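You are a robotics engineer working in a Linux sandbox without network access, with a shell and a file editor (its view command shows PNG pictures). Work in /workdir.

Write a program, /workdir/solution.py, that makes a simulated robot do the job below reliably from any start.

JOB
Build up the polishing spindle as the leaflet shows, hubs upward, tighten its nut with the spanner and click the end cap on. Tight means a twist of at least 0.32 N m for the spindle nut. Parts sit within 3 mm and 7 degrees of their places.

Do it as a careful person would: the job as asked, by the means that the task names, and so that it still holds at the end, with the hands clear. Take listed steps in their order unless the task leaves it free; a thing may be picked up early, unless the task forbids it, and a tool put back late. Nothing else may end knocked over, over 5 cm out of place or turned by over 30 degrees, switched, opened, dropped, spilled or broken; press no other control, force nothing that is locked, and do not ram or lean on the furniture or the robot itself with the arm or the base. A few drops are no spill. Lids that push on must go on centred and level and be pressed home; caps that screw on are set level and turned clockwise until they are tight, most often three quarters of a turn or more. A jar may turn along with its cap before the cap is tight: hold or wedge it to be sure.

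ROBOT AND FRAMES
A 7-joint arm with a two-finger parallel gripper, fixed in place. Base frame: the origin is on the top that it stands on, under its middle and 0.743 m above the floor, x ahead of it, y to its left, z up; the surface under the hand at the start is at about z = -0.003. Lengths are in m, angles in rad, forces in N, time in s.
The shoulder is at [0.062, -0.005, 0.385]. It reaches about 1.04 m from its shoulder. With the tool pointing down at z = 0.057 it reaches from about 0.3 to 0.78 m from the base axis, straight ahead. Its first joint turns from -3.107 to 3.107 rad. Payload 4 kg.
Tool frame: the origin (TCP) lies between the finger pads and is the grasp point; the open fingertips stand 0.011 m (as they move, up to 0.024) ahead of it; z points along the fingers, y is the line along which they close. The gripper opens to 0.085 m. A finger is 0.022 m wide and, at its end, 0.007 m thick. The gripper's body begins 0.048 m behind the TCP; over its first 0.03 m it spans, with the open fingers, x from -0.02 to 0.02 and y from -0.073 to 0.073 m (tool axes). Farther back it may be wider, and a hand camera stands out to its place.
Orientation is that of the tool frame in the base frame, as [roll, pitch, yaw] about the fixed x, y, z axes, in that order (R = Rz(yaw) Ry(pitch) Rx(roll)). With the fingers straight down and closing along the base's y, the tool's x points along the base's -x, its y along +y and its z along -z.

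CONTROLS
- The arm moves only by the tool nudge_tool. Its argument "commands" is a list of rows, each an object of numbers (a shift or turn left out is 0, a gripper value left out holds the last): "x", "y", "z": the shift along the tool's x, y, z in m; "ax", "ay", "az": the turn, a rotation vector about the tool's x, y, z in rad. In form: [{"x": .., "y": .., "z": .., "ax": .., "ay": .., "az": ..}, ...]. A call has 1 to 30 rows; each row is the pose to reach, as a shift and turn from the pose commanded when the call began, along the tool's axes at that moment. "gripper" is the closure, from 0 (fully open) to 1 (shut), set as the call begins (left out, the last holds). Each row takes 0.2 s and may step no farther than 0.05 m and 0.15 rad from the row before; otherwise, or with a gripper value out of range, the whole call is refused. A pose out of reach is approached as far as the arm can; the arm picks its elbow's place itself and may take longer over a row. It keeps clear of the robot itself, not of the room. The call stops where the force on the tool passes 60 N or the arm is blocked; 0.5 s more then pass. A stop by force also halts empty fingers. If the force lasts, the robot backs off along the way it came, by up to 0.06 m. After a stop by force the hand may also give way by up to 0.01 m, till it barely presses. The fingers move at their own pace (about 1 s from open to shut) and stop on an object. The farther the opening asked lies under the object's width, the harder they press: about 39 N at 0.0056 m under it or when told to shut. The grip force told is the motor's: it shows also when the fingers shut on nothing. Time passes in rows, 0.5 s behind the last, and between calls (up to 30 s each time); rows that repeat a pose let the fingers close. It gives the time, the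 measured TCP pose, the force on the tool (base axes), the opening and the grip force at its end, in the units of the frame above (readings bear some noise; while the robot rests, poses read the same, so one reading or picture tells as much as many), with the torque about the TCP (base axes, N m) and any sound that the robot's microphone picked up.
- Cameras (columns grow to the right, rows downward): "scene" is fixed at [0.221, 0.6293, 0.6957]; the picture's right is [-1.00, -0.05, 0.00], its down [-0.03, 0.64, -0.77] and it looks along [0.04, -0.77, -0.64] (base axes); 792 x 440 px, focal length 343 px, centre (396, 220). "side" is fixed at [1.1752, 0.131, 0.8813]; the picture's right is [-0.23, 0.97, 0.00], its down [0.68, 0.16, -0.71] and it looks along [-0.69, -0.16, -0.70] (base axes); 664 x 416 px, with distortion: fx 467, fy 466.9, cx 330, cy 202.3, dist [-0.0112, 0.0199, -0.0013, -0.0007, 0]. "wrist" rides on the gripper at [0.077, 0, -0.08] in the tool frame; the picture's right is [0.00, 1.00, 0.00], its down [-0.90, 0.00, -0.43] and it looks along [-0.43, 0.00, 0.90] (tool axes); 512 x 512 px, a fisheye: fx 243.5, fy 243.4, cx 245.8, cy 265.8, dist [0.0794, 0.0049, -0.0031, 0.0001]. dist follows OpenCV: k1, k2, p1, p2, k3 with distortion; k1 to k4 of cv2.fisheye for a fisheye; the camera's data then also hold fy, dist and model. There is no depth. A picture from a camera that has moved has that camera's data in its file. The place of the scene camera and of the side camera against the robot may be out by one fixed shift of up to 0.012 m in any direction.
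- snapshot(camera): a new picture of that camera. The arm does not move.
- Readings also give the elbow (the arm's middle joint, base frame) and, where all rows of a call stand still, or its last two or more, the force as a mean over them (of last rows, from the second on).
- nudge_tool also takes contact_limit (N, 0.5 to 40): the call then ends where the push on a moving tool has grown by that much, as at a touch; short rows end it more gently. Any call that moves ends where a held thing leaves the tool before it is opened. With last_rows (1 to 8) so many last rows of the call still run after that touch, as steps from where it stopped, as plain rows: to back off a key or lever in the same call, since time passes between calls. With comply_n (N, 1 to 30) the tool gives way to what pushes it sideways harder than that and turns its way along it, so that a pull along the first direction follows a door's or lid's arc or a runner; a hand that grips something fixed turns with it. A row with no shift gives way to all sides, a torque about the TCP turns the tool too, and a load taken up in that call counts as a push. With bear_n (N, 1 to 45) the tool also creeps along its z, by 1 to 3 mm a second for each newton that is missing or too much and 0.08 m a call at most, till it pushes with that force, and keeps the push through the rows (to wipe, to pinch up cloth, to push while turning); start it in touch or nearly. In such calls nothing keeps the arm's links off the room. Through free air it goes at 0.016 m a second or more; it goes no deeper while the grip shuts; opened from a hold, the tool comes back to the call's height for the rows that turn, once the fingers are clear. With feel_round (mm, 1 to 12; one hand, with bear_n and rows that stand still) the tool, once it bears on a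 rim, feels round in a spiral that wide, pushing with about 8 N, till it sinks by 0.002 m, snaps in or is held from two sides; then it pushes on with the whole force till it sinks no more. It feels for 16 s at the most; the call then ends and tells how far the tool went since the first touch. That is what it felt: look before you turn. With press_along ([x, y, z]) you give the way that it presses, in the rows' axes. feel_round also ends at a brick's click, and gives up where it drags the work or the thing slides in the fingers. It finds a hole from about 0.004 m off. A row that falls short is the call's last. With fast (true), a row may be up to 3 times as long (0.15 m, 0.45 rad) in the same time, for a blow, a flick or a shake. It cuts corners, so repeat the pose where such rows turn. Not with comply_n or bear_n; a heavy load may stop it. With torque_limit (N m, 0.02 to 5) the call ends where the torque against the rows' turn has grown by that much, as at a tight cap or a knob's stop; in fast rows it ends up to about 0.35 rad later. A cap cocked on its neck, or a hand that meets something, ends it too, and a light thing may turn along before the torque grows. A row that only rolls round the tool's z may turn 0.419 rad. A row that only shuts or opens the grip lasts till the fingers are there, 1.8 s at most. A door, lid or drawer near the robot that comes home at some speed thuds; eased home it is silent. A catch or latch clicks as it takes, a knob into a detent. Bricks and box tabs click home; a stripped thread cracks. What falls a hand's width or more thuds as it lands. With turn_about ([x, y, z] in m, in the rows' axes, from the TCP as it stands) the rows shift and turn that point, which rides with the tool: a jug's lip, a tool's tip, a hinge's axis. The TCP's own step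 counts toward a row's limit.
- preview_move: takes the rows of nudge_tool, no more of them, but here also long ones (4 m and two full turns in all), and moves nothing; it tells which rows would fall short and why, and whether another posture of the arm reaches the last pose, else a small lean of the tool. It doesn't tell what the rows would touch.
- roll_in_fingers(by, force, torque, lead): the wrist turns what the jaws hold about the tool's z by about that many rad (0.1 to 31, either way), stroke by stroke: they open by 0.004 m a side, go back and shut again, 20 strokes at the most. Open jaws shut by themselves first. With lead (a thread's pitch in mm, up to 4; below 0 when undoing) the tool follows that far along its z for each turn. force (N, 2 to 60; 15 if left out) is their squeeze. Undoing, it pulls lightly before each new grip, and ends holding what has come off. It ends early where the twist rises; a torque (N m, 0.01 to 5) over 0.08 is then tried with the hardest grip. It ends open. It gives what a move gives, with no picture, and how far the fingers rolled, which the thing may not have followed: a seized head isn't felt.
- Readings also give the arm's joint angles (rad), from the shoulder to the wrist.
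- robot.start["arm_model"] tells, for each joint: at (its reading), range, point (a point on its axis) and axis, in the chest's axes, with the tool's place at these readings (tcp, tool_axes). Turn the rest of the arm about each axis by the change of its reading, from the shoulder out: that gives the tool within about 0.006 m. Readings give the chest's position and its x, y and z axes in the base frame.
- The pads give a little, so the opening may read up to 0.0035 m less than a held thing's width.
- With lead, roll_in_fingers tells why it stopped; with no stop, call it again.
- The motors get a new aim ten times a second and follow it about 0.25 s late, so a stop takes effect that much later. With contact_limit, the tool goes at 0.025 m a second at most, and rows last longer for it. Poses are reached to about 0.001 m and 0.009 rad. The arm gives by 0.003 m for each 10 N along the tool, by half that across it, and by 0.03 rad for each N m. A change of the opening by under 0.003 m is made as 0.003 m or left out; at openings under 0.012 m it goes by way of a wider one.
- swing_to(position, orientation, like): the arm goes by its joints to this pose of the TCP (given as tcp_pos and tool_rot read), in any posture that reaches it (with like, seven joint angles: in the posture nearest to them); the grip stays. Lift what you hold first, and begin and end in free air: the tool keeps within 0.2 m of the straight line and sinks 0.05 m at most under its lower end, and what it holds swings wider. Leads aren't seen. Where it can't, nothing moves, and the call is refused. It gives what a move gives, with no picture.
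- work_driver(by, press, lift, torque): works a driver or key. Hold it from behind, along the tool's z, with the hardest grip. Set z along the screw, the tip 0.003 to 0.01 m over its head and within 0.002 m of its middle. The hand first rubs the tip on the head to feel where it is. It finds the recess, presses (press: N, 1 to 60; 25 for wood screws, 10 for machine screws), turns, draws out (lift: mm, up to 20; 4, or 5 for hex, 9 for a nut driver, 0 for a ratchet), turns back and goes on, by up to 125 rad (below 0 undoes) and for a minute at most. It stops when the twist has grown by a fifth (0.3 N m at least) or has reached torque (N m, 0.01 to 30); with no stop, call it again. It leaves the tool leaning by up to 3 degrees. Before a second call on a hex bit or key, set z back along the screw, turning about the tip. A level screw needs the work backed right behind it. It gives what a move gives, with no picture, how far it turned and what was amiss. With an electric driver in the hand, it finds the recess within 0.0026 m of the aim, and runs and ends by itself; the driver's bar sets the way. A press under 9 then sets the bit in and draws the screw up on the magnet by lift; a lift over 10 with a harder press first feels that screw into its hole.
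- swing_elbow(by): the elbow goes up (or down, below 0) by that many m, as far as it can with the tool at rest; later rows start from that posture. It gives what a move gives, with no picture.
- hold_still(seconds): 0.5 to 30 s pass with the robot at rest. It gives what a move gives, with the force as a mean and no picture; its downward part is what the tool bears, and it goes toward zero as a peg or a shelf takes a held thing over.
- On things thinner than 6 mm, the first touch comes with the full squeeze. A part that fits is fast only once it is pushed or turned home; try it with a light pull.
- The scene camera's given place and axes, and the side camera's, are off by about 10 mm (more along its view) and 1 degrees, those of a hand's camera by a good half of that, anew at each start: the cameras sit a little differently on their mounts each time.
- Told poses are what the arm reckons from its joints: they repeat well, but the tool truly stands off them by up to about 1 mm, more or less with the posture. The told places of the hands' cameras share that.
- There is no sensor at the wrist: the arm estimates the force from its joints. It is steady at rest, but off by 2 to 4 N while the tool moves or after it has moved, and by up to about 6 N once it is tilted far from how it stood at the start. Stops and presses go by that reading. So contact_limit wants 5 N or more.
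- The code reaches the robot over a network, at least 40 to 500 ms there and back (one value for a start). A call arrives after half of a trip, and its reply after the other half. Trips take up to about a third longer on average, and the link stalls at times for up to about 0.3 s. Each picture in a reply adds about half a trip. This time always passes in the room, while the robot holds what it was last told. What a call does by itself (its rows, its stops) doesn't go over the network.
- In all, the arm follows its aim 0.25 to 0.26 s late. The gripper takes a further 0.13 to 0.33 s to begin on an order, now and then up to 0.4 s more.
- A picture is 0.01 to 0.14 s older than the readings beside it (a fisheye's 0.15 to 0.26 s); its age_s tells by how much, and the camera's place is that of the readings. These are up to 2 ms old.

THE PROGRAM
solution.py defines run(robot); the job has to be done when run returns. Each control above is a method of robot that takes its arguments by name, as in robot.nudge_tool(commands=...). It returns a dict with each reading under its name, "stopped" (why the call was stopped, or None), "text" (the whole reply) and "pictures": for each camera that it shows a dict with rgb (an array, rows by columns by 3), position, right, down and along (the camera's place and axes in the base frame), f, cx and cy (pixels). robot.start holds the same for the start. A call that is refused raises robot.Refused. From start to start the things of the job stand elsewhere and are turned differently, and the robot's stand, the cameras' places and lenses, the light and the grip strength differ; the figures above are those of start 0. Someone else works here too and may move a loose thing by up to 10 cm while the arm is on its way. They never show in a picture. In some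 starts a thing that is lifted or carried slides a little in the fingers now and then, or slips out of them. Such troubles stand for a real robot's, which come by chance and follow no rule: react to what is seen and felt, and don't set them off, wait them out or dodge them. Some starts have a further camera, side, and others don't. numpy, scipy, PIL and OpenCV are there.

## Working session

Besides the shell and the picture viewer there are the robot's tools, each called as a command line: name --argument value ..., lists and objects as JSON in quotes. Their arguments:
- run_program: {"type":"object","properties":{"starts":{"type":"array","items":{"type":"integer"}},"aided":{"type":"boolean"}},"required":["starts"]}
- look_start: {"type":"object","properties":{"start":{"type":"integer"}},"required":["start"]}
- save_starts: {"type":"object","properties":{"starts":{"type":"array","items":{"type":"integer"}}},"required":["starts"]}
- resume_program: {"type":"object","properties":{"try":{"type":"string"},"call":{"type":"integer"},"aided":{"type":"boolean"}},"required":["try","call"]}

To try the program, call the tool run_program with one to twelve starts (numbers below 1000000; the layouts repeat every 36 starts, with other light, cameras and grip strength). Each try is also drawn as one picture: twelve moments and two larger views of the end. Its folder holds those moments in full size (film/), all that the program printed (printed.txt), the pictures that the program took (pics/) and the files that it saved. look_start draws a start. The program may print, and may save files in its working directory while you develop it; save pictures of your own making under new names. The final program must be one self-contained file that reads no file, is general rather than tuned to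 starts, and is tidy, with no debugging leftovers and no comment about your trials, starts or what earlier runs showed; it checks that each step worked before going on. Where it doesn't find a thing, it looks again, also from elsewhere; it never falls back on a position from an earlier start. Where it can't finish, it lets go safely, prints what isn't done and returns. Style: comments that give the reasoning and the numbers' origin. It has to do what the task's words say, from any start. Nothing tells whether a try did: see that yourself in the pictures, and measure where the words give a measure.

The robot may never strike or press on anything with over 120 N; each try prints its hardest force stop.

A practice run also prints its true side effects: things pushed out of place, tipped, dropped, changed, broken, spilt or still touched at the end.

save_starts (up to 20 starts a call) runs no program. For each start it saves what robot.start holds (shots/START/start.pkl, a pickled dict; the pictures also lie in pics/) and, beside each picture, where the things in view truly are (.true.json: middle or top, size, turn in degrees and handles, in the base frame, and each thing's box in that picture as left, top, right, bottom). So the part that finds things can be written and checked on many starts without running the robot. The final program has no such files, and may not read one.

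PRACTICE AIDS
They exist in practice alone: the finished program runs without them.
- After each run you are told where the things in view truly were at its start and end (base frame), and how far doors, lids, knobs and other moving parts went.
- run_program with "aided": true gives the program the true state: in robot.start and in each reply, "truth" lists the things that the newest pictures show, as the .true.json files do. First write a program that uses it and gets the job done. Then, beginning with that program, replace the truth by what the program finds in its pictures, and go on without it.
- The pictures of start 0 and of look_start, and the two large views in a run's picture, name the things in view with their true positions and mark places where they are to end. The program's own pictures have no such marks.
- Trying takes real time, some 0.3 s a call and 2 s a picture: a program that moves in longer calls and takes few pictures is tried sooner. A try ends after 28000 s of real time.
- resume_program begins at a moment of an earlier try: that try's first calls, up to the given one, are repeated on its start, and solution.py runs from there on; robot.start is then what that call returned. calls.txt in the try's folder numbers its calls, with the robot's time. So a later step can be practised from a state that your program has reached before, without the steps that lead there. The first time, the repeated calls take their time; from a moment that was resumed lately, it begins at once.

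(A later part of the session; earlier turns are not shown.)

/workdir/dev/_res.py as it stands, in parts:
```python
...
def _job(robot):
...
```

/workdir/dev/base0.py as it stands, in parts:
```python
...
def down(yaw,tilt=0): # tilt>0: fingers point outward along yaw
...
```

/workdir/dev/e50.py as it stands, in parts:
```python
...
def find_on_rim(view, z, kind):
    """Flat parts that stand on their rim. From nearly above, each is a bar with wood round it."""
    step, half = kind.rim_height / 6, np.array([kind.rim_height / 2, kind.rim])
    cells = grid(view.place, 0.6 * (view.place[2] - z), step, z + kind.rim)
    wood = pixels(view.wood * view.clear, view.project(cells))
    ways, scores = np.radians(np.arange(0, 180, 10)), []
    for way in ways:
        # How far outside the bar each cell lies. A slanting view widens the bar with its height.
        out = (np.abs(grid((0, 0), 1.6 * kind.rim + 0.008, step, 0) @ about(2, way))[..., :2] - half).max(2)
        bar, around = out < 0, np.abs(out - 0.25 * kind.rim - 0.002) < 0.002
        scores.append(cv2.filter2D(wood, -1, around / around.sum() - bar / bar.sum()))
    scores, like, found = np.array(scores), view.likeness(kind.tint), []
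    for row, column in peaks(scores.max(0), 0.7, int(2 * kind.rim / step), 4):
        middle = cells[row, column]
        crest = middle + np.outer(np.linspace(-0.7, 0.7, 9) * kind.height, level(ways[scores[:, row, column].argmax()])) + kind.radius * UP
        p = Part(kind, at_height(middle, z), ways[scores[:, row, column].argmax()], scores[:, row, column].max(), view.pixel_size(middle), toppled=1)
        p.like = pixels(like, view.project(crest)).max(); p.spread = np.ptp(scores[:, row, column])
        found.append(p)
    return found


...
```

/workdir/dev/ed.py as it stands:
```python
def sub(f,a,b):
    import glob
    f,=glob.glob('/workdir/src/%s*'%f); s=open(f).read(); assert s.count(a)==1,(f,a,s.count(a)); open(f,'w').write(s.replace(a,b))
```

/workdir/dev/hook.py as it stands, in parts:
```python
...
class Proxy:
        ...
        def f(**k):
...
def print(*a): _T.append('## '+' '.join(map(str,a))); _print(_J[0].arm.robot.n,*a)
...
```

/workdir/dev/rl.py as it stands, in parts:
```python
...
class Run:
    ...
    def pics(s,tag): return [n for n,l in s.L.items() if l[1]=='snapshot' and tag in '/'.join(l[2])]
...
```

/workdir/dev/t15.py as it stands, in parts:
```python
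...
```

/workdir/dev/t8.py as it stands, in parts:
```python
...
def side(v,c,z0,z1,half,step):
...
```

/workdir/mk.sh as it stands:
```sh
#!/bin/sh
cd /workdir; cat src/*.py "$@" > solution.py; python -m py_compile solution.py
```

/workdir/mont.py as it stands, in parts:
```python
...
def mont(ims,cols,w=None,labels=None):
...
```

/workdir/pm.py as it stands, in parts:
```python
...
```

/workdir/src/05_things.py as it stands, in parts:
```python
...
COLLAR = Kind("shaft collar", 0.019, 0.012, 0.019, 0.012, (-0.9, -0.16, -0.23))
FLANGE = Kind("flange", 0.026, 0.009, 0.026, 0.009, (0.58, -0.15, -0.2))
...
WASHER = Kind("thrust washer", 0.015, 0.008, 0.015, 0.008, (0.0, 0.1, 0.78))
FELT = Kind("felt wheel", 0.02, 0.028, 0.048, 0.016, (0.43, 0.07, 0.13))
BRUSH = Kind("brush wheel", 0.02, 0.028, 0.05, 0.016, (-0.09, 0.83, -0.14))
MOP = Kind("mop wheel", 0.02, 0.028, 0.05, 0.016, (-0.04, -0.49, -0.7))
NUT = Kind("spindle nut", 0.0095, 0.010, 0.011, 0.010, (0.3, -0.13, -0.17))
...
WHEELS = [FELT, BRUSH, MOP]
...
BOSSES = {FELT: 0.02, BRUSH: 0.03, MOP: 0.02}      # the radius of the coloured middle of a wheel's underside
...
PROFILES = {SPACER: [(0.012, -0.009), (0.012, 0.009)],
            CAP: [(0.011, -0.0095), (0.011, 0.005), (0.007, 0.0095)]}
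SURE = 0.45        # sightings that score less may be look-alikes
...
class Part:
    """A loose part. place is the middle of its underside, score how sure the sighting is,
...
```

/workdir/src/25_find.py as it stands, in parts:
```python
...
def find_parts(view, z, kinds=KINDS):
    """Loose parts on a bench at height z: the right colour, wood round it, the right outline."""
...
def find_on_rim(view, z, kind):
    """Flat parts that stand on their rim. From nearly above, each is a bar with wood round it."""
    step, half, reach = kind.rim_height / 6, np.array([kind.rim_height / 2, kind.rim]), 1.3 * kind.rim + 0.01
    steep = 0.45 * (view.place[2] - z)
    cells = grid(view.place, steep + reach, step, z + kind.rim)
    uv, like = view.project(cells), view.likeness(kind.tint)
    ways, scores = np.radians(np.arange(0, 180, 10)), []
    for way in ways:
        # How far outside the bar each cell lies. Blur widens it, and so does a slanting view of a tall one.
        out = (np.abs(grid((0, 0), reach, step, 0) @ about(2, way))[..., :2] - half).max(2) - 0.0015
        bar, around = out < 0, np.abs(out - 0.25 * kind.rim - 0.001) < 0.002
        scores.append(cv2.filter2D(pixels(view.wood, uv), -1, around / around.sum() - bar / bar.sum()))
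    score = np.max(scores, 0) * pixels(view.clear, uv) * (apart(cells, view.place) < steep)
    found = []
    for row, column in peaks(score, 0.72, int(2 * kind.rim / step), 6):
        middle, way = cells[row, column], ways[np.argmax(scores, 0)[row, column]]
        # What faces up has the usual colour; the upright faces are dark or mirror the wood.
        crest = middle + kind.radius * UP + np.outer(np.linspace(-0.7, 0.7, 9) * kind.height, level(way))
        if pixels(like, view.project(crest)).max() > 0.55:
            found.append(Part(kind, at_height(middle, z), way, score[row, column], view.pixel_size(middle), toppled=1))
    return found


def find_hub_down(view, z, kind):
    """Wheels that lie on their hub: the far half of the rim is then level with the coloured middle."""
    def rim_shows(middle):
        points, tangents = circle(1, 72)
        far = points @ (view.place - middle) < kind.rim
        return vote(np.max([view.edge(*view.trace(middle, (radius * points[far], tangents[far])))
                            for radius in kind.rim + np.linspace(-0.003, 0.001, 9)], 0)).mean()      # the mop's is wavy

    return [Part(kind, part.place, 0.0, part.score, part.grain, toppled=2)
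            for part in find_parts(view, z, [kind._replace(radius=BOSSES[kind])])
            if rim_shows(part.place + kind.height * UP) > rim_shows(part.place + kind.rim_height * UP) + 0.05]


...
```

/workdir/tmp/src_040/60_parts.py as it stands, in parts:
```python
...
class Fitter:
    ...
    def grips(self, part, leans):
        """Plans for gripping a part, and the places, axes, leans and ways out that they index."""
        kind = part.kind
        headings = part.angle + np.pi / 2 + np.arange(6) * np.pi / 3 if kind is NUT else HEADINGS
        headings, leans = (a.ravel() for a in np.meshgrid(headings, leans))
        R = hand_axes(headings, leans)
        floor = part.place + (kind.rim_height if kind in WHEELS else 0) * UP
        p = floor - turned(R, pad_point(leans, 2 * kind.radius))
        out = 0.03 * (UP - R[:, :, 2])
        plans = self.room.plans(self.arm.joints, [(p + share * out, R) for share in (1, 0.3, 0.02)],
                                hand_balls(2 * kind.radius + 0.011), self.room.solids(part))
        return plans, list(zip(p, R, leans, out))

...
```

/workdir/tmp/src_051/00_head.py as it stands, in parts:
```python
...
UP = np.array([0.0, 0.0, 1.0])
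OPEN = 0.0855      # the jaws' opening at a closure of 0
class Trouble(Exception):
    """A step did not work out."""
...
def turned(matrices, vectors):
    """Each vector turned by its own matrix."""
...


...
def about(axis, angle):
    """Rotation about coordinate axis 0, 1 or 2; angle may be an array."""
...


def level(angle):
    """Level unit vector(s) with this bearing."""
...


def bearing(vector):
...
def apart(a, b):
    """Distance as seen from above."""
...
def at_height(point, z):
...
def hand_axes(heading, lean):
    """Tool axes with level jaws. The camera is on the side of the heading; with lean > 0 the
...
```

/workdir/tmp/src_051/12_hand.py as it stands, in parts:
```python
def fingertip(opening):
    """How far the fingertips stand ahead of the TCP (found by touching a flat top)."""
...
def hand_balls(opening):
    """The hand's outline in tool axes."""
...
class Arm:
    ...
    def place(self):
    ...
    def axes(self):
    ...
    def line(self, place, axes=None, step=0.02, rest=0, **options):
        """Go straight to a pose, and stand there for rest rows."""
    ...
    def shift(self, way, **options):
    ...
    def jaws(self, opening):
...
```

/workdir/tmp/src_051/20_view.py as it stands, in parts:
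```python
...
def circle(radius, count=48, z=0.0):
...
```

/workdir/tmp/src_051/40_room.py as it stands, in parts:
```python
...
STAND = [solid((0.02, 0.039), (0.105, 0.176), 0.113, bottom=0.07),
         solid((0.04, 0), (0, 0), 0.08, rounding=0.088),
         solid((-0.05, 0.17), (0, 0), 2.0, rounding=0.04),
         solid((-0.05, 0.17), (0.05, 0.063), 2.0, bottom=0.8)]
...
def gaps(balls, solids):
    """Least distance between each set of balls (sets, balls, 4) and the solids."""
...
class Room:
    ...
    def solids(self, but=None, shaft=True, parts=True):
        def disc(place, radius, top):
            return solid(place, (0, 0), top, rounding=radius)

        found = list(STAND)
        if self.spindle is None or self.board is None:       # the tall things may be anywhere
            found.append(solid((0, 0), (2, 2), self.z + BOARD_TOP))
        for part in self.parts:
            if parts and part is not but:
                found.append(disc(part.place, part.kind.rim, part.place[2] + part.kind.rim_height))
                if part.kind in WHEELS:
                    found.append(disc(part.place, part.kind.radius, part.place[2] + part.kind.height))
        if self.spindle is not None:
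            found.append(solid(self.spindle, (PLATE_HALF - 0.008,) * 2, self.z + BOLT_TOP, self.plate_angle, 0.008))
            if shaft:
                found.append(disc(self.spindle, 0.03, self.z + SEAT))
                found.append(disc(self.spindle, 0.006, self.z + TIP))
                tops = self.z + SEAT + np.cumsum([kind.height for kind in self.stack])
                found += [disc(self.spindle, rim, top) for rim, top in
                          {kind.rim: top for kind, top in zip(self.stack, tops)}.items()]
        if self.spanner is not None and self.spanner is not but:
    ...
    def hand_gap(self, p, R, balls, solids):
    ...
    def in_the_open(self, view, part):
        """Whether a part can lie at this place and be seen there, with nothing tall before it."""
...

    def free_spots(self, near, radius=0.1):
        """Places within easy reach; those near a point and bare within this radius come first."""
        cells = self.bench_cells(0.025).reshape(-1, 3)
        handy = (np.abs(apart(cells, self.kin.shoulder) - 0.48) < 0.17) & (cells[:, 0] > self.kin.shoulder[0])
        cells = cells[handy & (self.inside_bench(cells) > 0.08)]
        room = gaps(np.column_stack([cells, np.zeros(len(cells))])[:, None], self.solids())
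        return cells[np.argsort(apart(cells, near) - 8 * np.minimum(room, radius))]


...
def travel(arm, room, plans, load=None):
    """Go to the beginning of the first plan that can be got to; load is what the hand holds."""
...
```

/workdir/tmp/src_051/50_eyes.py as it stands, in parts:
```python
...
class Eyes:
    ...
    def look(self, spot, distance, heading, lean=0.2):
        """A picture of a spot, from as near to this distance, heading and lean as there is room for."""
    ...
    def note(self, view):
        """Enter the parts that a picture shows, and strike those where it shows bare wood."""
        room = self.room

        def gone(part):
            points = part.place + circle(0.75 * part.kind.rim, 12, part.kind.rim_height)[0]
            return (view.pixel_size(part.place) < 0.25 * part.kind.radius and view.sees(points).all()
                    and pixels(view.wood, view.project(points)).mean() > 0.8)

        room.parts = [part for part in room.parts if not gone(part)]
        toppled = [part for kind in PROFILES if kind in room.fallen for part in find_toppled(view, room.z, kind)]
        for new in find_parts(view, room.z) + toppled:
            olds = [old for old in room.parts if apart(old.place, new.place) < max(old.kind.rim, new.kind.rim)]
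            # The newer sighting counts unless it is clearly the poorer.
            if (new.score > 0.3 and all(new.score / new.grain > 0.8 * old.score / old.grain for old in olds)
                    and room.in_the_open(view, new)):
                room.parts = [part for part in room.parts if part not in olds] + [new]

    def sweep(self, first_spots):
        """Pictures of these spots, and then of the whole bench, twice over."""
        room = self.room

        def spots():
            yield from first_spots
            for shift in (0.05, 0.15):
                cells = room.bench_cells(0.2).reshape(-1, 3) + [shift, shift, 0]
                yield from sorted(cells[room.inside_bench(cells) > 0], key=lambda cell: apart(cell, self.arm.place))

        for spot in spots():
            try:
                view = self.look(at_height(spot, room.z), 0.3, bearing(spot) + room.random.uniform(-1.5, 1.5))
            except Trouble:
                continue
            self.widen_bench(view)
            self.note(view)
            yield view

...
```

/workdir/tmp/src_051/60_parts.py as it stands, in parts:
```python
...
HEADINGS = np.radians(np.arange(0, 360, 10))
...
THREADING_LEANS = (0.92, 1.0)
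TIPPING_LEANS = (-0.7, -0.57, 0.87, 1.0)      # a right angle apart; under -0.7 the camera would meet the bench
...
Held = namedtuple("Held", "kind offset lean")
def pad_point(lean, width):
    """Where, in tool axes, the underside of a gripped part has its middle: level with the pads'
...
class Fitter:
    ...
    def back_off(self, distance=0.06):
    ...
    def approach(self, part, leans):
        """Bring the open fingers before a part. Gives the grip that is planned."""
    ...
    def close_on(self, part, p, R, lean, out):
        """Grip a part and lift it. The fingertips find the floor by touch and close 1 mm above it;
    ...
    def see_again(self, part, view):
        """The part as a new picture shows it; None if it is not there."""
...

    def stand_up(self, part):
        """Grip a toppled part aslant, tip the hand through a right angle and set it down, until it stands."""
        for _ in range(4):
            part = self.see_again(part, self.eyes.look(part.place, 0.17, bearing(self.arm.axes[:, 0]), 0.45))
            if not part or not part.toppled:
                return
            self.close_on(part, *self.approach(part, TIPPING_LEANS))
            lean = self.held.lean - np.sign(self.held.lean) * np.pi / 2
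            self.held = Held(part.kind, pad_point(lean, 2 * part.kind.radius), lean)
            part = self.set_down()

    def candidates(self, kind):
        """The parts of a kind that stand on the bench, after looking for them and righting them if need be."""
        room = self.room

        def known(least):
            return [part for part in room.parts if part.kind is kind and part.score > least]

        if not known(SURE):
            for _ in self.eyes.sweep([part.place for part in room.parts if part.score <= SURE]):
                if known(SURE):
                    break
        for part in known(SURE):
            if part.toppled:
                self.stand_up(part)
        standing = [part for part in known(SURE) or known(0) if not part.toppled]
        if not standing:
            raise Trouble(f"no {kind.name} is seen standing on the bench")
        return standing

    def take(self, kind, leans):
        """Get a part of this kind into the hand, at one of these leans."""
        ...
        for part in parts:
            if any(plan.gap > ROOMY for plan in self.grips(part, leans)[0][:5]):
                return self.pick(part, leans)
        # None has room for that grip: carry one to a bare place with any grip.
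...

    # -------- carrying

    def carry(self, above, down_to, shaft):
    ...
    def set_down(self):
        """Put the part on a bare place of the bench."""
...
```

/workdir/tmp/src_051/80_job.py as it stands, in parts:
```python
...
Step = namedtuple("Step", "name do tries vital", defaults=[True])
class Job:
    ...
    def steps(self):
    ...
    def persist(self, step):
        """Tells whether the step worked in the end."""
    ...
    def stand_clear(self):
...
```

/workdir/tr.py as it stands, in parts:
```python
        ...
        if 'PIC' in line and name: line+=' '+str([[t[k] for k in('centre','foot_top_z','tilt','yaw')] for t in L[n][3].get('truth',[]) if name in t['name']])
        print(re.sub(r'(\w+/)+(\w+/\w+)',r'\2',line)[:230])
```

```bash
cd /workdir/dev && cat > e51.py <<'E'
from ed import sub
sub('25','- half).max(2) - 0.0015','- half).max(2) - 0.0005')
sub('25','kind.rim - 0.001) < 0.002','kind.rim - 0.002) < 0.002')
sub('25','''            for part in find_parts(view, z, [kind._replace(radius=BOSSES[kind])])
            if rim_shows(''','''            for part in find_parts(view, z, [kind._replace(radius=BOSSES[kind])]) if part.score > SURE
            and rim_shows(''')
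sub('40','''                found.append(disc(part.place, part.kind.rim, part.place[2] + part.kind.rim_height))
                if part.kind in WHEELS:
                    found.append(disc(part.place, part.kind.radius, part.place[2] + part.kind.height))
''','''                kind = part.kind
                found.append(disc(part.place, kind.rim, self.z + (kind.rim_height, 2 * kind.rim, kind.height)[part.toppled]))
                if kind in WHEELS:
                    found.append(disc(part.place, kind.radius, self.z + kind.height))
''')
sub('40','''    def free_spots(self''','''    def bare_round(self, places):
        """How far each of these places of the bench is from the nearest thing."""
        return gaps(np.column_stack([places, np.zeros(len(places))])[:, None], self.solids())

    def free_spots(self''')
sub('40','''        room = gaps(np.column_stack([cells, np.zeros(len(cells))])[:, None], self.solids())
        return cells[np.argsort(apart(cells, near) - 8 * np.minimum(room, radius))]''','''        return cells[np.argsort(apart(cells, near) - 8 * np.minimum(self.bare_round(cells), radius))]''')
sub('50','''        for new in find_parts(view, room.z) + toppled:''','''        toppled += [part for kind in WHEELS if kind in room.fallen for part in find_hub_down(view, room.z, kind)]
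        for new in find_parts(view, room.z) + toppled:''')
sub('50','''    def sweep(self, first_spots):''','''    def on_rim(self, view, kind):
        """A fallen part of this kind that stands on its rim where no other thing is known, or None."""
        room = self.room
        seen = find_on_rim(view, room.z, kind) if kind in room.fallen and kind not in PROFILES else []
        return next((part for part in seen if room.in_the_open(view, part) and room.bare_round([part.place])[0] > 0.001), None)

    def sweep(self, first_spots):''')
sub('60','''    def stand_up(self, part):
        """Grip a toppled part aslant, tip the hand through a right angle and set it down, until it stands."""
        for _ in range(4):
            part = self.see_again(part, self.eyes.look(part.place, 0.17, bearing(self.arm.axes[:, 0]), 0.45))
            if not part or not part.toppled:
                return
            self.close_on(part, *self.approach(part, TIPPING_LEANS))
            lean = self.held.lean - np.sign(self.held.lean) * np.pi / 2
            self.held = Held(part.kind, pad_point(lean, 2 * part.kind.radius), lean)
            part = self.set_down()

''','')
sub('60','''            for _ in self.eyes.sweep([part.place for part in room.parts if part.score <= SURE]):
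                if known(SURE):
''','''            for view in self.eyes.sweep([part.place for part in room.parts if part.score <= SURE]):
                if not known(SURE):
                    self.lay_flat(self.eyes.on_rim(view, kind))
                if known(SURE):
''')
sub('60','''    # -------- carrying
''','''    # -------- righting what has fallen

    def stand_up(self, part):
        """Turn a part that lies on its side or its head until it stands."""
        for _ in range(4):
            part = self.see_again(part, self.eyes.look(part.place, 0.17, bearing(self.arm.axes[:, 0]), 0.45))
            if not part or not part.toppled:
                return
            part = self.turn_over(part) if part.kind in WHEELS else self.tip_up(part)

    def tip_up(self, part):
        """Grip a spacer or cap aslant, tip the hand through a right angle and set it down."""
        self.close_on(part, *self.approach(part, TIPPING_LEANS))
        lean = self.held.lean - np.sign(self.held.lean) * np.pi / 2
        self.held = Held(part.kind, pad_point(lean, 2 * part.kind.radius), lean)
        return self.set_down()

    def come_to_rim(self, wheel, rolls, load=None):
        """Bring the hand, with one finger over the other, above a wheel's rim. Gives the pose in which
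        the lower of the open fingers touches the bench under that rim, its roll, and the way inward."""
        arm, room = self.arm, self.room
        headings, rolls = (a.ravel() for a in np.meshgrid(HEADINGS, rolls))
        R, inward = hand_axes(headings, THREADING_LEANS[-1] + 0 * rolls) @ about(2, rolls), level(headings)
        toe = np.outer(-np.sign(R[:, 2, 1]), [0, OPEN / 2 + 0.007, 0]) + fingertip(OPEN) * UP
        p = wheel.place - wheel.kind.rim * inward - turned(R, toe)
        poses = [(p + up * UP + ahead * inward, R) for up, ahead in ((0.06, -0.012), (0, -0.012), (0, 0.012))]
        cost = -30 * np.minimum(room.bare_round(wheel.place + (wheel.kind.rim + 0.02) * inward), 0.02)      # it will slide a little
        index = travel(arm, room, room.plans(arm.joints, poses, hand_balls(OPEN), room.solids(wheel), cost), load).index
        return p[index], R[index], rolls[index], inward[index]

    def turn_over(self, wheel):
        """A wheel is wider than the jaws. When it lies on its hub, it is taken by the rim as a plate is."""
        arm, room, kind = self.arm, self.room, wheel.kind
        p, R, roll, inward = self.come_to_rim(wheel, [np.pi / 2, -np.pi / 2])
        room.parts.remove(wheel)
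        arm.line(p - 0.012 * inward - 0.005 * UP, R, step=0.003, contact_limit=6)
        arm.line(at_height(p + 0.012 * inward, arm.place[2] + 0.001), R, step=0.004, contact_limit=10)
        # The closing finger raises the rim by 22 mm; another 22 mm tilt the wheel as much as the pads.
        arm.shift(0.005 * inward + 0.022 * UP, step=0.005)
        arm.jaws(0)
        if abs(arm.opening - kind.rim_height) > 0.005:
            arm.jaws(OPEN)
            self.back_off()
            raise Trouble(f"the fingers did not get hold of the {kind.name}'s rim")
        arm.shift(0.04 * UP)

        laid = Part(kind, room.free_spots(wheel.place)[0], 0.0, SURE + 0.01, 0.003)
        rim = circle(kind.rim - 0.01, 12)[0] @ about(0, np.pi / 2) + (kind.rim + 0.01) * UP
        p, R, _, inward = self.come_to_rim(laid, [-roll], np.column_stack([rim, np.full(12, 0.015)]))
        arm.line(p + 0.023 * UP, R, step=0.005, contact_limit=8)
        # Going forward keeps the opening finger under the rim while that sinks.
        arm.line(p + 0.015 * inward + 0.004 * UP, step=0.003, gripper=0)
        arm.shift(-0.025 * inward, step=0.005)
        self.back_off()
        room.parts.append(laid)
        return laid

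    def lay_flat(self, part):
        """If a part was seen on its rim, look at it from right above and push it over, until it lies."""
        for _ in range(4):
            if part:
                view = self.eyes.look(part.place, 0.15 + 2 * part.kind.rim, bearing(self.arm.axes[:, 0]))
                self.eyes.note(view)
                part = self.eyes.on_rim(view, part.kind)
            if part:
                self.push_over(part)

    def push_over(self, part):
        """Push with the shut fingertips against the upper third of its face, toward the barer side."""
        arm, room, rim = self.arm, self.room, part.kind.rim
        ways, turns, leans = (a.ravel() for a in np.meshgrid(
            [part.angle, part.angle + np.pi], [-np.pi / 2, 0, np.pi / 2], [0, 0.45, 0.9]))
        R, push = hand_axes(ways + turns, leans), level(ways)
        p = part.place + 1.3 * rim * UP - turned(R, pad_point(leans, 0))
        poses = [(p + up * UP + ahead * push, R) for up, ahead in ((0.06, -0.035), (0, -0.035), (0, 0.005))]
        cost = -50 * np.minimum(room.bare_round(part.place + 1.3 * rim * push), rim + 0.01)
        plans = room.plans(arm.joints, poses, hand_balls(0), room.solids(), cost)
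        arm.jaws(0)
        room.parts.append(part)
        try:
            index = travel(arm, room, plans).index
        finally:
            room.parts.remove(part)
        for places, _ in poses[1:]:
            arm.line(places[index], R[index], step=0.004, contact_limit=8)
        arm.shift(0.06 * UP)

    # -------- carrying
''')
E
python e51.py && cd .. && python dev/res.py 53_240 9 && cat > dev/x6.py <<'E'

def _run(robot):
    job=_job(robot); f,room=job.fitter,job.room
    K=(FELT,BRUSH,MOP,COLLAR,FLANGE,WASHER,NUT)
    room.fallen|=set(K)
    room.parts=[p for p in room.parts if p.kind not in (COLLAR,WASHER,NUT) and p.grain!=.003]
    job.persist(Step('flange',lambda:f.lay_flat(Part(FLANGE,[.636,-.246,room.z],0,1,1,1)),2))
    for kind in (COLLAR,WASHER,NUT,FELT,BRUSH,MOP):
        f.wanted=kind
        job.persist(Step('right '+kind.name,lambda:f.candidates(kind),3))
    job.stand_clear()
E
./mk.sh dev/hook.py dev/_res.py dev/x6.py
```

```text
/workdir/runs/053_start240 call 386 []
```

resume_program --try "053_start240" --call 386 --aided true

```text
start 240: the program ran to its end; ended at 1263 s after 190 calls; force stops 0; side effects: none; picture: runs/054_start240/film.png
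truly, at the start (base frame, m): shaft collar middle [0.733, -0.37, 0.005], turned -151.0 degrees; flange middle [0.846, -0.187, 0.004], turned 26.0 degrees; felt wheel middle [0.725, -0.241, 0.013], turned 138.0 degrees; flange middle [0.441, 0.197, 0.004], turned 177.0 degrees; spacer middle [0.363, -0.087, 0.008], turned 173.0 degrees; flange middle [0.598, -0.124, 0.004], turned -86.0 degrees; brush wheel middle [0.572, -0.282, 0.013], turned -164.0 degrees; flange middle [0.673, 0.02, 0.004], turned 173.0 degrees; spacer middle [0.338, -0.015, 0.008], turned 155.0 degrees; flange middle [0.596, 0.076, 0.004], turned -65.0 degrees; mop wheel middle [0.44, -0.151, 0.013], turned 123.0 degrees; flange middle [0.266, 0.173, 0.004], turned -52.0 degrees; thrust washer middle [0.483, 0.107, 0.003], turned 169.0 degrees; spindle nut middle [0.551, 0.027, 0.004], turned 66.0 degrees; end cap middle [0.257, 0.067, 0.009], turned -12.0 degrees
truly, at the end (base frame, m): shaft collar middle [0.624, -0.343, 0.005], turned 10.0 degrees; flange middle [0.646, -0.273, 0.004], turned 91.0 degrees; felt wheel middle [0.695, -0.16, 0.013], turned 120.0 degrees; flange middle [0.441, 0.197, 0.004], turned 177.0 degrees; spacer middle [0.352, -0.079, 0.008], turned 166.0 degrees; flange middle [0.598, -0.124, 0.004], turned -86.0 degrees; brush wheel middle [0.515, -0.26, 0.013], turned 155.0 degrees; flange middle [0.673, 0.02, 0.004], turned 173.0 degrees; spacer middle [0.338, -0.015, 0.008], turned 155.0 degrees; flange middle [0.596, 0.076, 0.004], turned -65.0 degrees; mop wheel middle [0.41, -0.184, 0.013], turned 175.0 degrees; flange middle [0.266, 0.173, 0.004], turned -52.0 degrees; thrust washer middle [0.378, 0.09, 0.003], turned 147.0 degrees; spindle nut middle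 [0.334, 0.299, 0.004], turned -31.0 degrees; end cap middle [0.257, 0.067, 0.009], turned -12.0 degrees
```

```bash
cd /workdir && grep -v -E "swing_toward|look/jaws" runs/054_start240/trace.txt | sed -E 's#(\w+/)+(\w+/\w+)#\2#' | cut -c1-110 | awk 'NR<14 || /turn_over|persist/' | head -70; cd dev; python - <<'E'
from rl import *
r=Run('54_240'); N=r.pics('')
print([(t['name'],t['tilt']) for t in r.L[N[-1]][3]['truth'] if t['name'] in KN])
S=r.pics('stand_up'); print(S)
cv2.imwrite('../tmp/a.png',mont([r.view(n).bgr[:400] for n in S[:6]],3,1200,[str(n) for n in S[:6]]))
E
```

```text
2 PIC _job
# __init__ None
6 PIC look/picture
7 832 push_over/jaws [659.6 -300.7 105.6] F[0 -0 3] o0.0  
10 841 lay_flat/push_over [619.8 -213.4 59.5] F[1 1 0] o0.0  
11 844 lay_flat/push_over [633.2 -250.4 59.3] F[-3 -0 2] o0.0  
12 846 push_over/shift [633.8 -249.5 119.2] F[1 -0 1] o0.0  
16 PIC look/picture
# persist ('flange', True, 16)
21 PIC look/picture
24 PIC look/picture
25 874 push_over/jaws [616.8 -259.7 91.7] F[-1 0 2] o0.0  
27 880 lay_flat/push_over [614.1 -282.3 47.1] F[0 -0 0] o0.0  
# persist ('right shaft collar', True, 33)
# persist ('right thrust washer', True, 106)
# persist ('right spindle nut', True, 106)
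112 1085 stand_up/turn_over [648.9 -102.9 43.0] F[-2 2 6] o86.0  
113 1087 stand_up/turn_over [652.7 -127.5 45.2] F[1 4 5] o85.7  
114 1089 turn_over/shift [654.0 -132.9 65.9] F[-1 1 3] o85.2  
115 1091 turn_over/jaws [653.7 -132.8 65.6] F[-0 1 3] o16.3  
116 1093 turn_over/shift [653.2 -133.6 106.0] F[-1 4 3] o16.3  
124 1112 stand_up/turn_over [693.2 -113.0 69.8] F[-2 4 2] o16.0  
125 1115 stand_up/turn_over [693.2 -128.4 51.2] F[-0 1 2] o84.8  
126 1117 turn_over/shift [693.2 -102.2 51.3] F[1 2 3] o84.8  
# persist ('right felt wheel', True, 133)
141 1149 stand_up/turn_over [534.7 -209.7 45.3] F[-0 4 5] o84.8 stopped in row 22: the force on the tool chan 
142 1151 stand_up/turn_over [534.5 -233.8 46.2] F[-1 5 6] o85.2  
143 1153 turn_over/shift [534.8 -240.2 67.3] F[0 1 2] o84.8  
144 1155 turn_over/jaws [534.8 -239.9 67.4] F[-1 1 2] o16.0  
145 1157 turn_over/shift [534.3 -240.3 107.1] F[-1 1 1] o16.0  
150 1172 stand_up/turn_over [524.7 -212.2 70.1] F[0 1 3] o16.0  
151 1175 stand_up/turn_over [521.8 -226.9 50.9] F[1 3 4] o85.2  
152 1177 turn_over/shift [526.3 -201.9 50.4] F[-1 1 4] o85.2  
# persist ('right brush wheel', True, 160)
170 1219 stand_up/turn_over [461.9 -115.9 43.1] F[1 2 10] o85.7  
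171 1221 stand_up/turn_over [437.4 -119.8 44.6] F[2 2 7] o85.7  
172 1223 turn_over/shift [432.3 -121.0 65.7] F[0 2 5] o85.2  
173 1225 turn_over/jaws [432.0 -120.7 65.9] F[0 2 6] o16.0  
174 1226 turn_over/shift [431.6 -120.8 106.6] F[0 2 4] o16.0  
179 1241 stand_up/turn_over [443.3 -147.4 70.0] F[1 2 4] o16.0  
180 1244 stand_up/turn_over [431.6 -156.7 51.2] F[-1 3 5] o85.2  
181 1246 turn_over/shift [450.4 -140.6 50.8] F[-1 0 6] o85.2  
# persist ('right mop wheel', True, 187)
[('shaft collar', 0), ('flange', 0), ('felt wheel', 0), ('flange', 0), ('spacer', 0), ('flange', 0), ('brush wheel', 0), ('flange', 0), ('spacer', 0), ('flange', 0), ('mop wheel', 0), ('flange', 0), ('thrust washer', 0), ('spindle nut', 180), ('end cap', 0)]
[109, 133, 137, 160, 166, 187]
```

View /workdir/tmp/a.png

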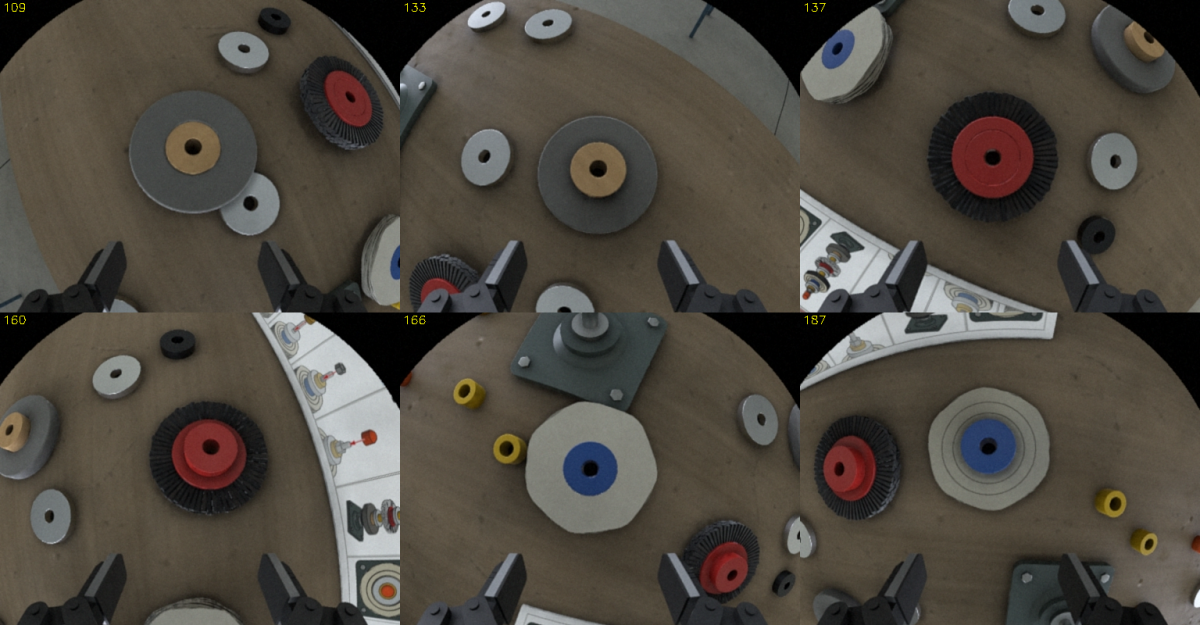

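```bash
cd /workdir/dev && python - <<'E'
from ed import sub
sub('60','arm.line(p - 0.012 * inward - 0.005 * UP, R, step=0.003, contact_limit=6)','arm.line(p - 0.012 * inward - 0.008 * UP, R, step=0.003, contact_limit=6)')
E
cd ..; python dev/res.py 54_240 6; cat > dev/x7.py <<'E'

def _run(robot):
    job=_job(robot); job.room.fallen|={FELT,BRUSH,MOP,COLLAR,FLANGE,WASHER,NUT}; steps=job.steps()[2:]
    while steps and job.persist(steps[0]._replace(tries=min(steps[0].tries,4))): steps.pop(0)
    job.stand_clear(); print('left',len(steps))
E
./mk.sh dev/hook.py dev/_res.py dev/x7.py; tail -2 runs/054_start240/calls.txt; head -2 runs/054_start240/calls.txt
```

```text
/workdir/runs/054_start240 call 187 []
575 1262.1 s hold_still
576 1262.4 s snapshot
1 6.2 s swing_to
2 16.9 s swing_to
```

resume_program --try "054_start240" --call 576 --aided true

```text
start 240: the program ran to its end; ended at 2295 s after 469 calls; force stops 0; side effects: none; picture: runs/055_start240/film.png
truly, at the start (base frame, m): shaft collar middle [0.733, -0.37, 0.005], turned -151.0 degrees; flange middle [0.846, -0.187, 0.004], turned 26.0 degrees; felt wheel middle [0.725, -0.241, 0.013], turned 138.0 degrees; flange middle [0.441, 0.197, 0.004], turned 177.0 degrees; spacer middle [0.363, -0.087, 0.008], turned 173.0 degrees; flange middle [0.598, -0.124, 0.004], turned -86.0 degrees; brush wheel middle [0.572, -0.282, 0.013], turned -164.0 degrees; flange middle [0.673, 0.02, 0.004], turned 173.0 degrees; spacer middle [0.338, -0.015, 0.008], turned 155.0 degrees; flange middle [0.596, 0.076, 0.004], turned -65.0 degrees; mop wheel middle [0.44, -0.151, 0.013], turned 123.0 degrees; flange middle [0.266, 0.173, 0.004], turned -52.0 degrees; thrust washer middle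 [0.483, 0.107, 0.003], turned 169.0 degrees; spindle nut middle [0.551, 0.027, 0.004], turned 66.0 degrees; end cap middle [0.257, 0.067, 0.009], turned -12.0 degrees
truly, at the end (base frame, m): shaft collar middle [0.456, -0.014, 0.035], turned -171.0 degrees; flange middle [0.456, -0.014, 0.046], turned -102.0 degrees; felt wheel middle [0.456, -0.014, 0.064], turned 160.0 degrees; flange middle [0.456, -0.014, 0.173], turned 146.0 degrees; spacer middle [0.456, -0.014, 0.096], turned -59.0 degrees; flange middle [0.456, -0.014, 0.11], turned -57.0 degrees; brush wheel middle [0.456, -0.014, 0.128], turned 155.0 degrees; flange middle [0.456, -0.014, 0.083], turned -151.0 degrees; spacer middle [0.456, -0.014, 0.16], turned 165.0 degrees; flange middle [0.456, -0.014, 0.147], turned -85.0 degrees; mop wheel middle [0.456, -0.014, 0.192], turned -139.0 degrees; flange middle [0.456, -0.014, 0.21], turned -52.0 degrees; thrust washer middle [0.456, -0.014, 0.219], turned 143.0 degrees; spindle nut middle [0.456, -0.014, 0.228], turned -70.0 degrees; end cap middle [0.456, -0.014, 0.247], turned 138.0 degrees
179 Trying to put on the flange (step 9): it slipped out of the fingers.
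469 left 0
```

```bash
cd /workdir; python dev/res.py 53_249 9; cat > dev/x6.py <<'E'

def _run(robot):
    job=_job(robot); f,room=job.fitter,job.room
    K=(FELT,BRUSH,MOP,COLLAR,FLANGE,WASHER,NUT)
    room.fallen|=set(K)
    room.parts=[p for p in room.parts if p.kind not in (COLLAR,WASHER,NUT) and p.grain!=.003]
    for kind in (FELT,BRUSH,MOP,NUT,COLLAR):
        f.wanted=kind
        job.persist(Step('right '+kind.name,lambda:(f.take(kind,THREADING_LEANS),f.set_down()),2))
    job.stand_clear()
E
./mk.sh dev/hook.py dev/_res.py dev/x6.py
```

```text
/workdir/runs/053_start249 call 354 []
```

resume_program --try "053_start249" --call 354

```text
start 249: the program ran to its end; ended at 3455 s after 1277 calls; force stops 0; side effects: none; picture: runs/056_start249/film.png
truly, at the start (base frame, m): shaft collar middle [0.456, 0.432, -0.003], turned 73.0 degrees; flange middle [0.355, 0.391, -0.004], turned -143.0 degrees; felt wheel middle [0.771, 0.356, 0.005], turned -60.0 degrees; flange middle [0.236, 0.266, -0.004], turned -61.0 degrees; spacer middle [0.58, 0.345, 0.0], turned -26.0 degrees; flange middle [0.904, 0.447, -0.004], turned -72.0 degrees; brush wheel middle [0.646, 0.214, 0.005], turned -88.0 degrees; flange middle [0.231, 0.491, -0.004], turned -27.0 degrees; spacer middle [0.393, 0.26, 0.0], turned -179.0 degrees; flange middle [0.579, 0.463, -0.004], turned -106.0 degrees; mop wheel middle [0.384, 0.133, 0.005], turned 108.0 degrees; flange middle [0.496, 0.505, -0.004], turned 159.0 degrees; thrust washer middle [0.375, 0.527, -0.005], turned -69.0 degrees; spindle nut middle [0.265, 0.113, -0.004], turned -65.0 degrees; end cap middle [0.483, 0.205, 0.001], turned -161.0 degrees
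truly, at the end (base frame, m): 
10 Trying to right felt wheel: the felt wheel does not stand where it was seen.
335 Trying to right brush wheel: no brush wheel is seen standing on the bench.
613 Trying to right brush wheel: no brush wheel is seen standing on the bench.
617 Trying to right mop wheel: there is no clear way for the arm.
620 Trying to right mop wheel: there is no clear way for the arm.
632 Trying to right spindle nut: the spindle nut does not stand where it was seen.
915 Trying to right spindle nut: the spindle nut does not stand where it was seen.
1194 Trying to right shaft collar: the shaft collar does not stand where it was seen.
```

```bash
cd /workdir && grep -v -E "swing_toward|look/jaws|sweep/look" runs/056_start249/trace.txt | sed -E 's#(\w+/)+(\w+/\w+/\w+)#\2#' | cut -c1-100 | grep -E "PIC|##|persist|push_over/jaws|turn_over/jaws" | head -50; cd dev; python - <<'E'
from rl import *
r=Run('56_249')
S=[10,617,632,915,1194]+r.pics('lay_flat')[:3]
cv2.imwrite('../tmp/a.png',mont([r.view(n).bgr[:400] for n in S],4,1600,[str(n) for n in S]))
E
```

```text
2 PIC _job
10 PIC take/pick/picture
## Trying to right felt wheel: the felt wheel does not stand where it was seen.
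14 PIC stand_up/look/picture
21 762 stand_up/turn_over/jaws [368.8 26.9 59.3] F[-2 0 0] o16.3  
44 PIC stand_up/look/picture
48 PIC take/pick/picture
58 PIC set_down/carry/picture
# persist ('right felt wheel', True, 61)
## Trying to right brush wheel: no brush wheel is seen standing on the bench.
## Trying to right brush wheel: no brush wheel is seen standing on the bench.
# persist ('right brush wheel', False, 613)
617 PIC stand_up/look/picture
## Trying to right mop wheel: there is no clear way for the arm.
620 PIC stand_up/look/picture
## Trying to right mop wheel: there is no clear way for the arm.
# persist ('right mop wheel', False, 620)
632 PIC take/pick/picture
## Trying to right spindle nut: the spindle nut does not stand where it was seen.
641 PIC lay_flat/look/picture
915 PIC take/pick/picture
## Trying to right spindle nut: the spindle nut does not stand where it was seen.
# persist ('right spindle nut', False, 915)
1194 PIC take/pick/picture
## Trying to right shaft collar: the shaft collar does not stand where it was seen.
1245 PIC lay_flat/look/picture
1246 3400 lay_flat/push_over/jaws [377.8 435.2 83.7] F[-1 -1 0] o0.0  
1254 PIC lay_flat/look/picture
1259 PIC take/pick/picture
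1269 PIC set_down/carry/picture
# persist ('right shaft collar', True, 1272)
1277 PIC stand_clear/look/picture
```

View /workdir/tmp/a.png

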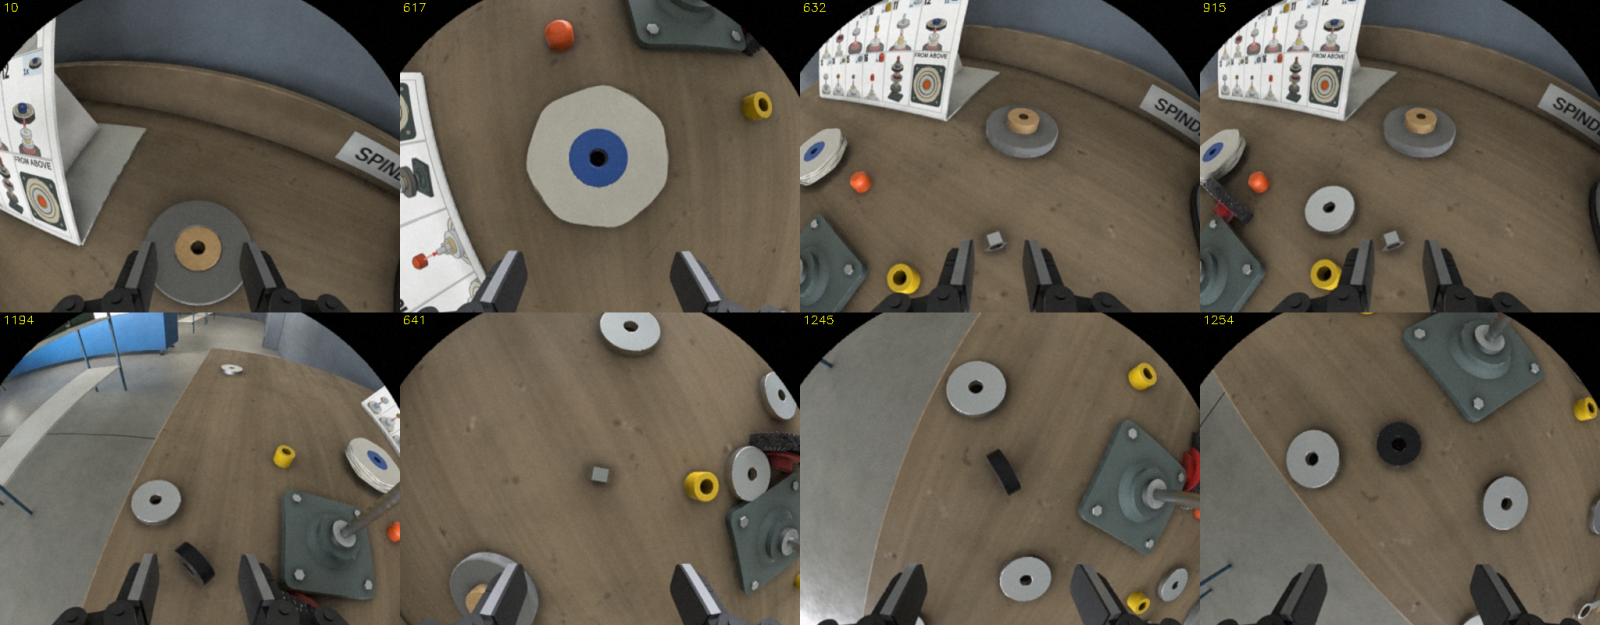

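```bash
cd /workdir/dev; cat > t98.py <<'E'
from rl import *
r=Run('56_249'); room=r.room(2); print([(p.kind.name[-6:],p.place[:2].round(3).tolist(),round(float(p.score),2)) for p in room.parts])
w=[p for p in room.parts if p.kind is MOP][0]; print(room.board,room.spindle)
for lean in (1.0,0.9,.8):
    headings, rolls = (a.ravel() for a in np.meshgrid(HEADINGS, [np.pi/2,-np.pi/2]))
    R, inward = hand_axes(headings, lean + 0 * rolls) @ about(2, rolls), level(headings)
    toe = np.outer(-np.sign(R[:, 2, 1]), [0, OPEN / 2 + 0.007, 0]) + fingertip(OPEN) * UP
    p = w.place - w.kind.rim * inward - turned(R, toe)
    poses = [(p + up * UP + ahead * inward, R) for up, ahead in ((0.06, -0.012), (0, -0.012), (0, 0.012))]
    if lean==1: print((np.min([room.hand_gap(a,b,hand_balls(OPEN),room.solids(w)) for a,b in poses],0)*1e3).round().astype(int).reshape(2,-1))
    P=room.plans(r.S[2]['joints'], poses, hand_balls(OPEN), room.solids(w)); print(lean,[(p.index,round(p.gap,3)) for p in P[:8]])
    print(sorted({int(p.index) for p in room.plans(r.S[2]['joints'], poses, hand_balls(OPEN)*[0,0,0,-1], list(STAND))}))
E
python t98.py
```

```text
[('spacer', [0.394, 0.262], 0.7), (' wheel', [0.572, 0.215], 0.68), ('spacer', [0.589, 0.349], 0.73), ('le nut', [0.331, 0.181], 0.48), (' wheel', [0.383, 0.023], 0.76), ('flange', [0.905, 0.447], 0.65), ('spacer', [0.386, 0.249], 0.68), ('flange', [0.349, 0.39], 0.68), ('flange', [0.497, 0.506], 0.68), ('flange', [0.236, 0.267], 0.71), ('flange', [0.231, 0.492], 0.66), ('spacer', [0.593, 0.365], 0.79), ('nd cap', [0.512, 0.198], 0.72), (' wheel', [0.621, 0.207], 0.67)]
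(array([ 0.6985,  0.0766, -0.0084]), np.float64(4.785108735504349)) [ 0.4818  0.3167 -0.0084]
[[ -4  -5  -5  -4  -3  -9 -19 -43 -43 -43 -43 -43 -43 -36 -20 -11 -11 -11 -11 -11 -11  -8  -5  -5  -4  -2  -5 -16 -11 -15 -21 -38 -27  -9  -7   6]
 [ -4  -5  -5  -4   3  12 -19 -43 -43 -43 -43 -43 -43 -36 -20 -11 -11 -11 -11 -11 -11  -8  -5  -5  -4  -2  -5  -4  -2  -9 -21 -38 -27 -14 -13 -15]]
1.0 [(np.int64(41), np.float64(0.012)), (np.int64(41), np.float64(0.012)), (np.int64(41), np.float64(0.012)), (np.int64(35), np.float64(0.006)), (np.int64(41), np.float64(0.012)), (np.int64(35), np.float64(0.006)), (np.int64(35), np.float64(0.006)), (np.int64(35), np.float64(0.006))]
[0, 1, 2, 3, 4, 5, 6, 7, 8, 9, 10, 11, 12, 13, 28, 29, 30, 31, 32, 33, 34, 35, 36, 37, 38, 39, 40, 41, 42, 43, 44, 45, 46, 47, 48, 49, 64, 65, 66, 67, 68, 69, 70, 71]
0.9 [(np.int64(41), np.float64(0.013)), (np.int64(41), np.float64(0.013)), (np.int64(41), np.float64(0.013)), (np.int64(35), np.float64(0.005)), (np.int64(41), np.float64(0.013)), (np.int64(35), np.float64(0.005)), (np.int64(35), np.float64(0.005)), (np.int64(35), np.float64(0.005))]
[0, 1, 2, 3, 4, 5, 6, 7, 8, 9, 10, 11, 12, 13, 27, 28, 29, 30, 31, 32, 33, 34, 35, 36, 37, 38, 39, 40, 41, 42, 43, 44, 45, 46, 47, 48, 49, 63, 64, 65, 66, 67, 68, 69, 70, 71]
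0.8 [(np.int64(41), np.float64(0.013)), (np.int64(41), np.float64(0.013)), (np.int64(5), np.float64(0.01)), (np.int64(5), np.float64(0.01)), (np.int64(41), np.float64(0.013)), (np.int64(63), np.float64(0.008)), (np.int64(63), np.float64(0.008)), (np.int64(35), np.float64(0.006))]
[0, 1, 2, 3, 4, 5, 6, 7, 8, 9, 10, 11, 12, 13, 14, 27, 28, 29, 30, 31, 32, 33, 34, 35, 36, 37, 38, 39, 40, 41, 42, 43, 44, 45, 46, 47, 48, 49, 50, 63, 64, 65, 66, 67, 68, 69, 70, 71]
```

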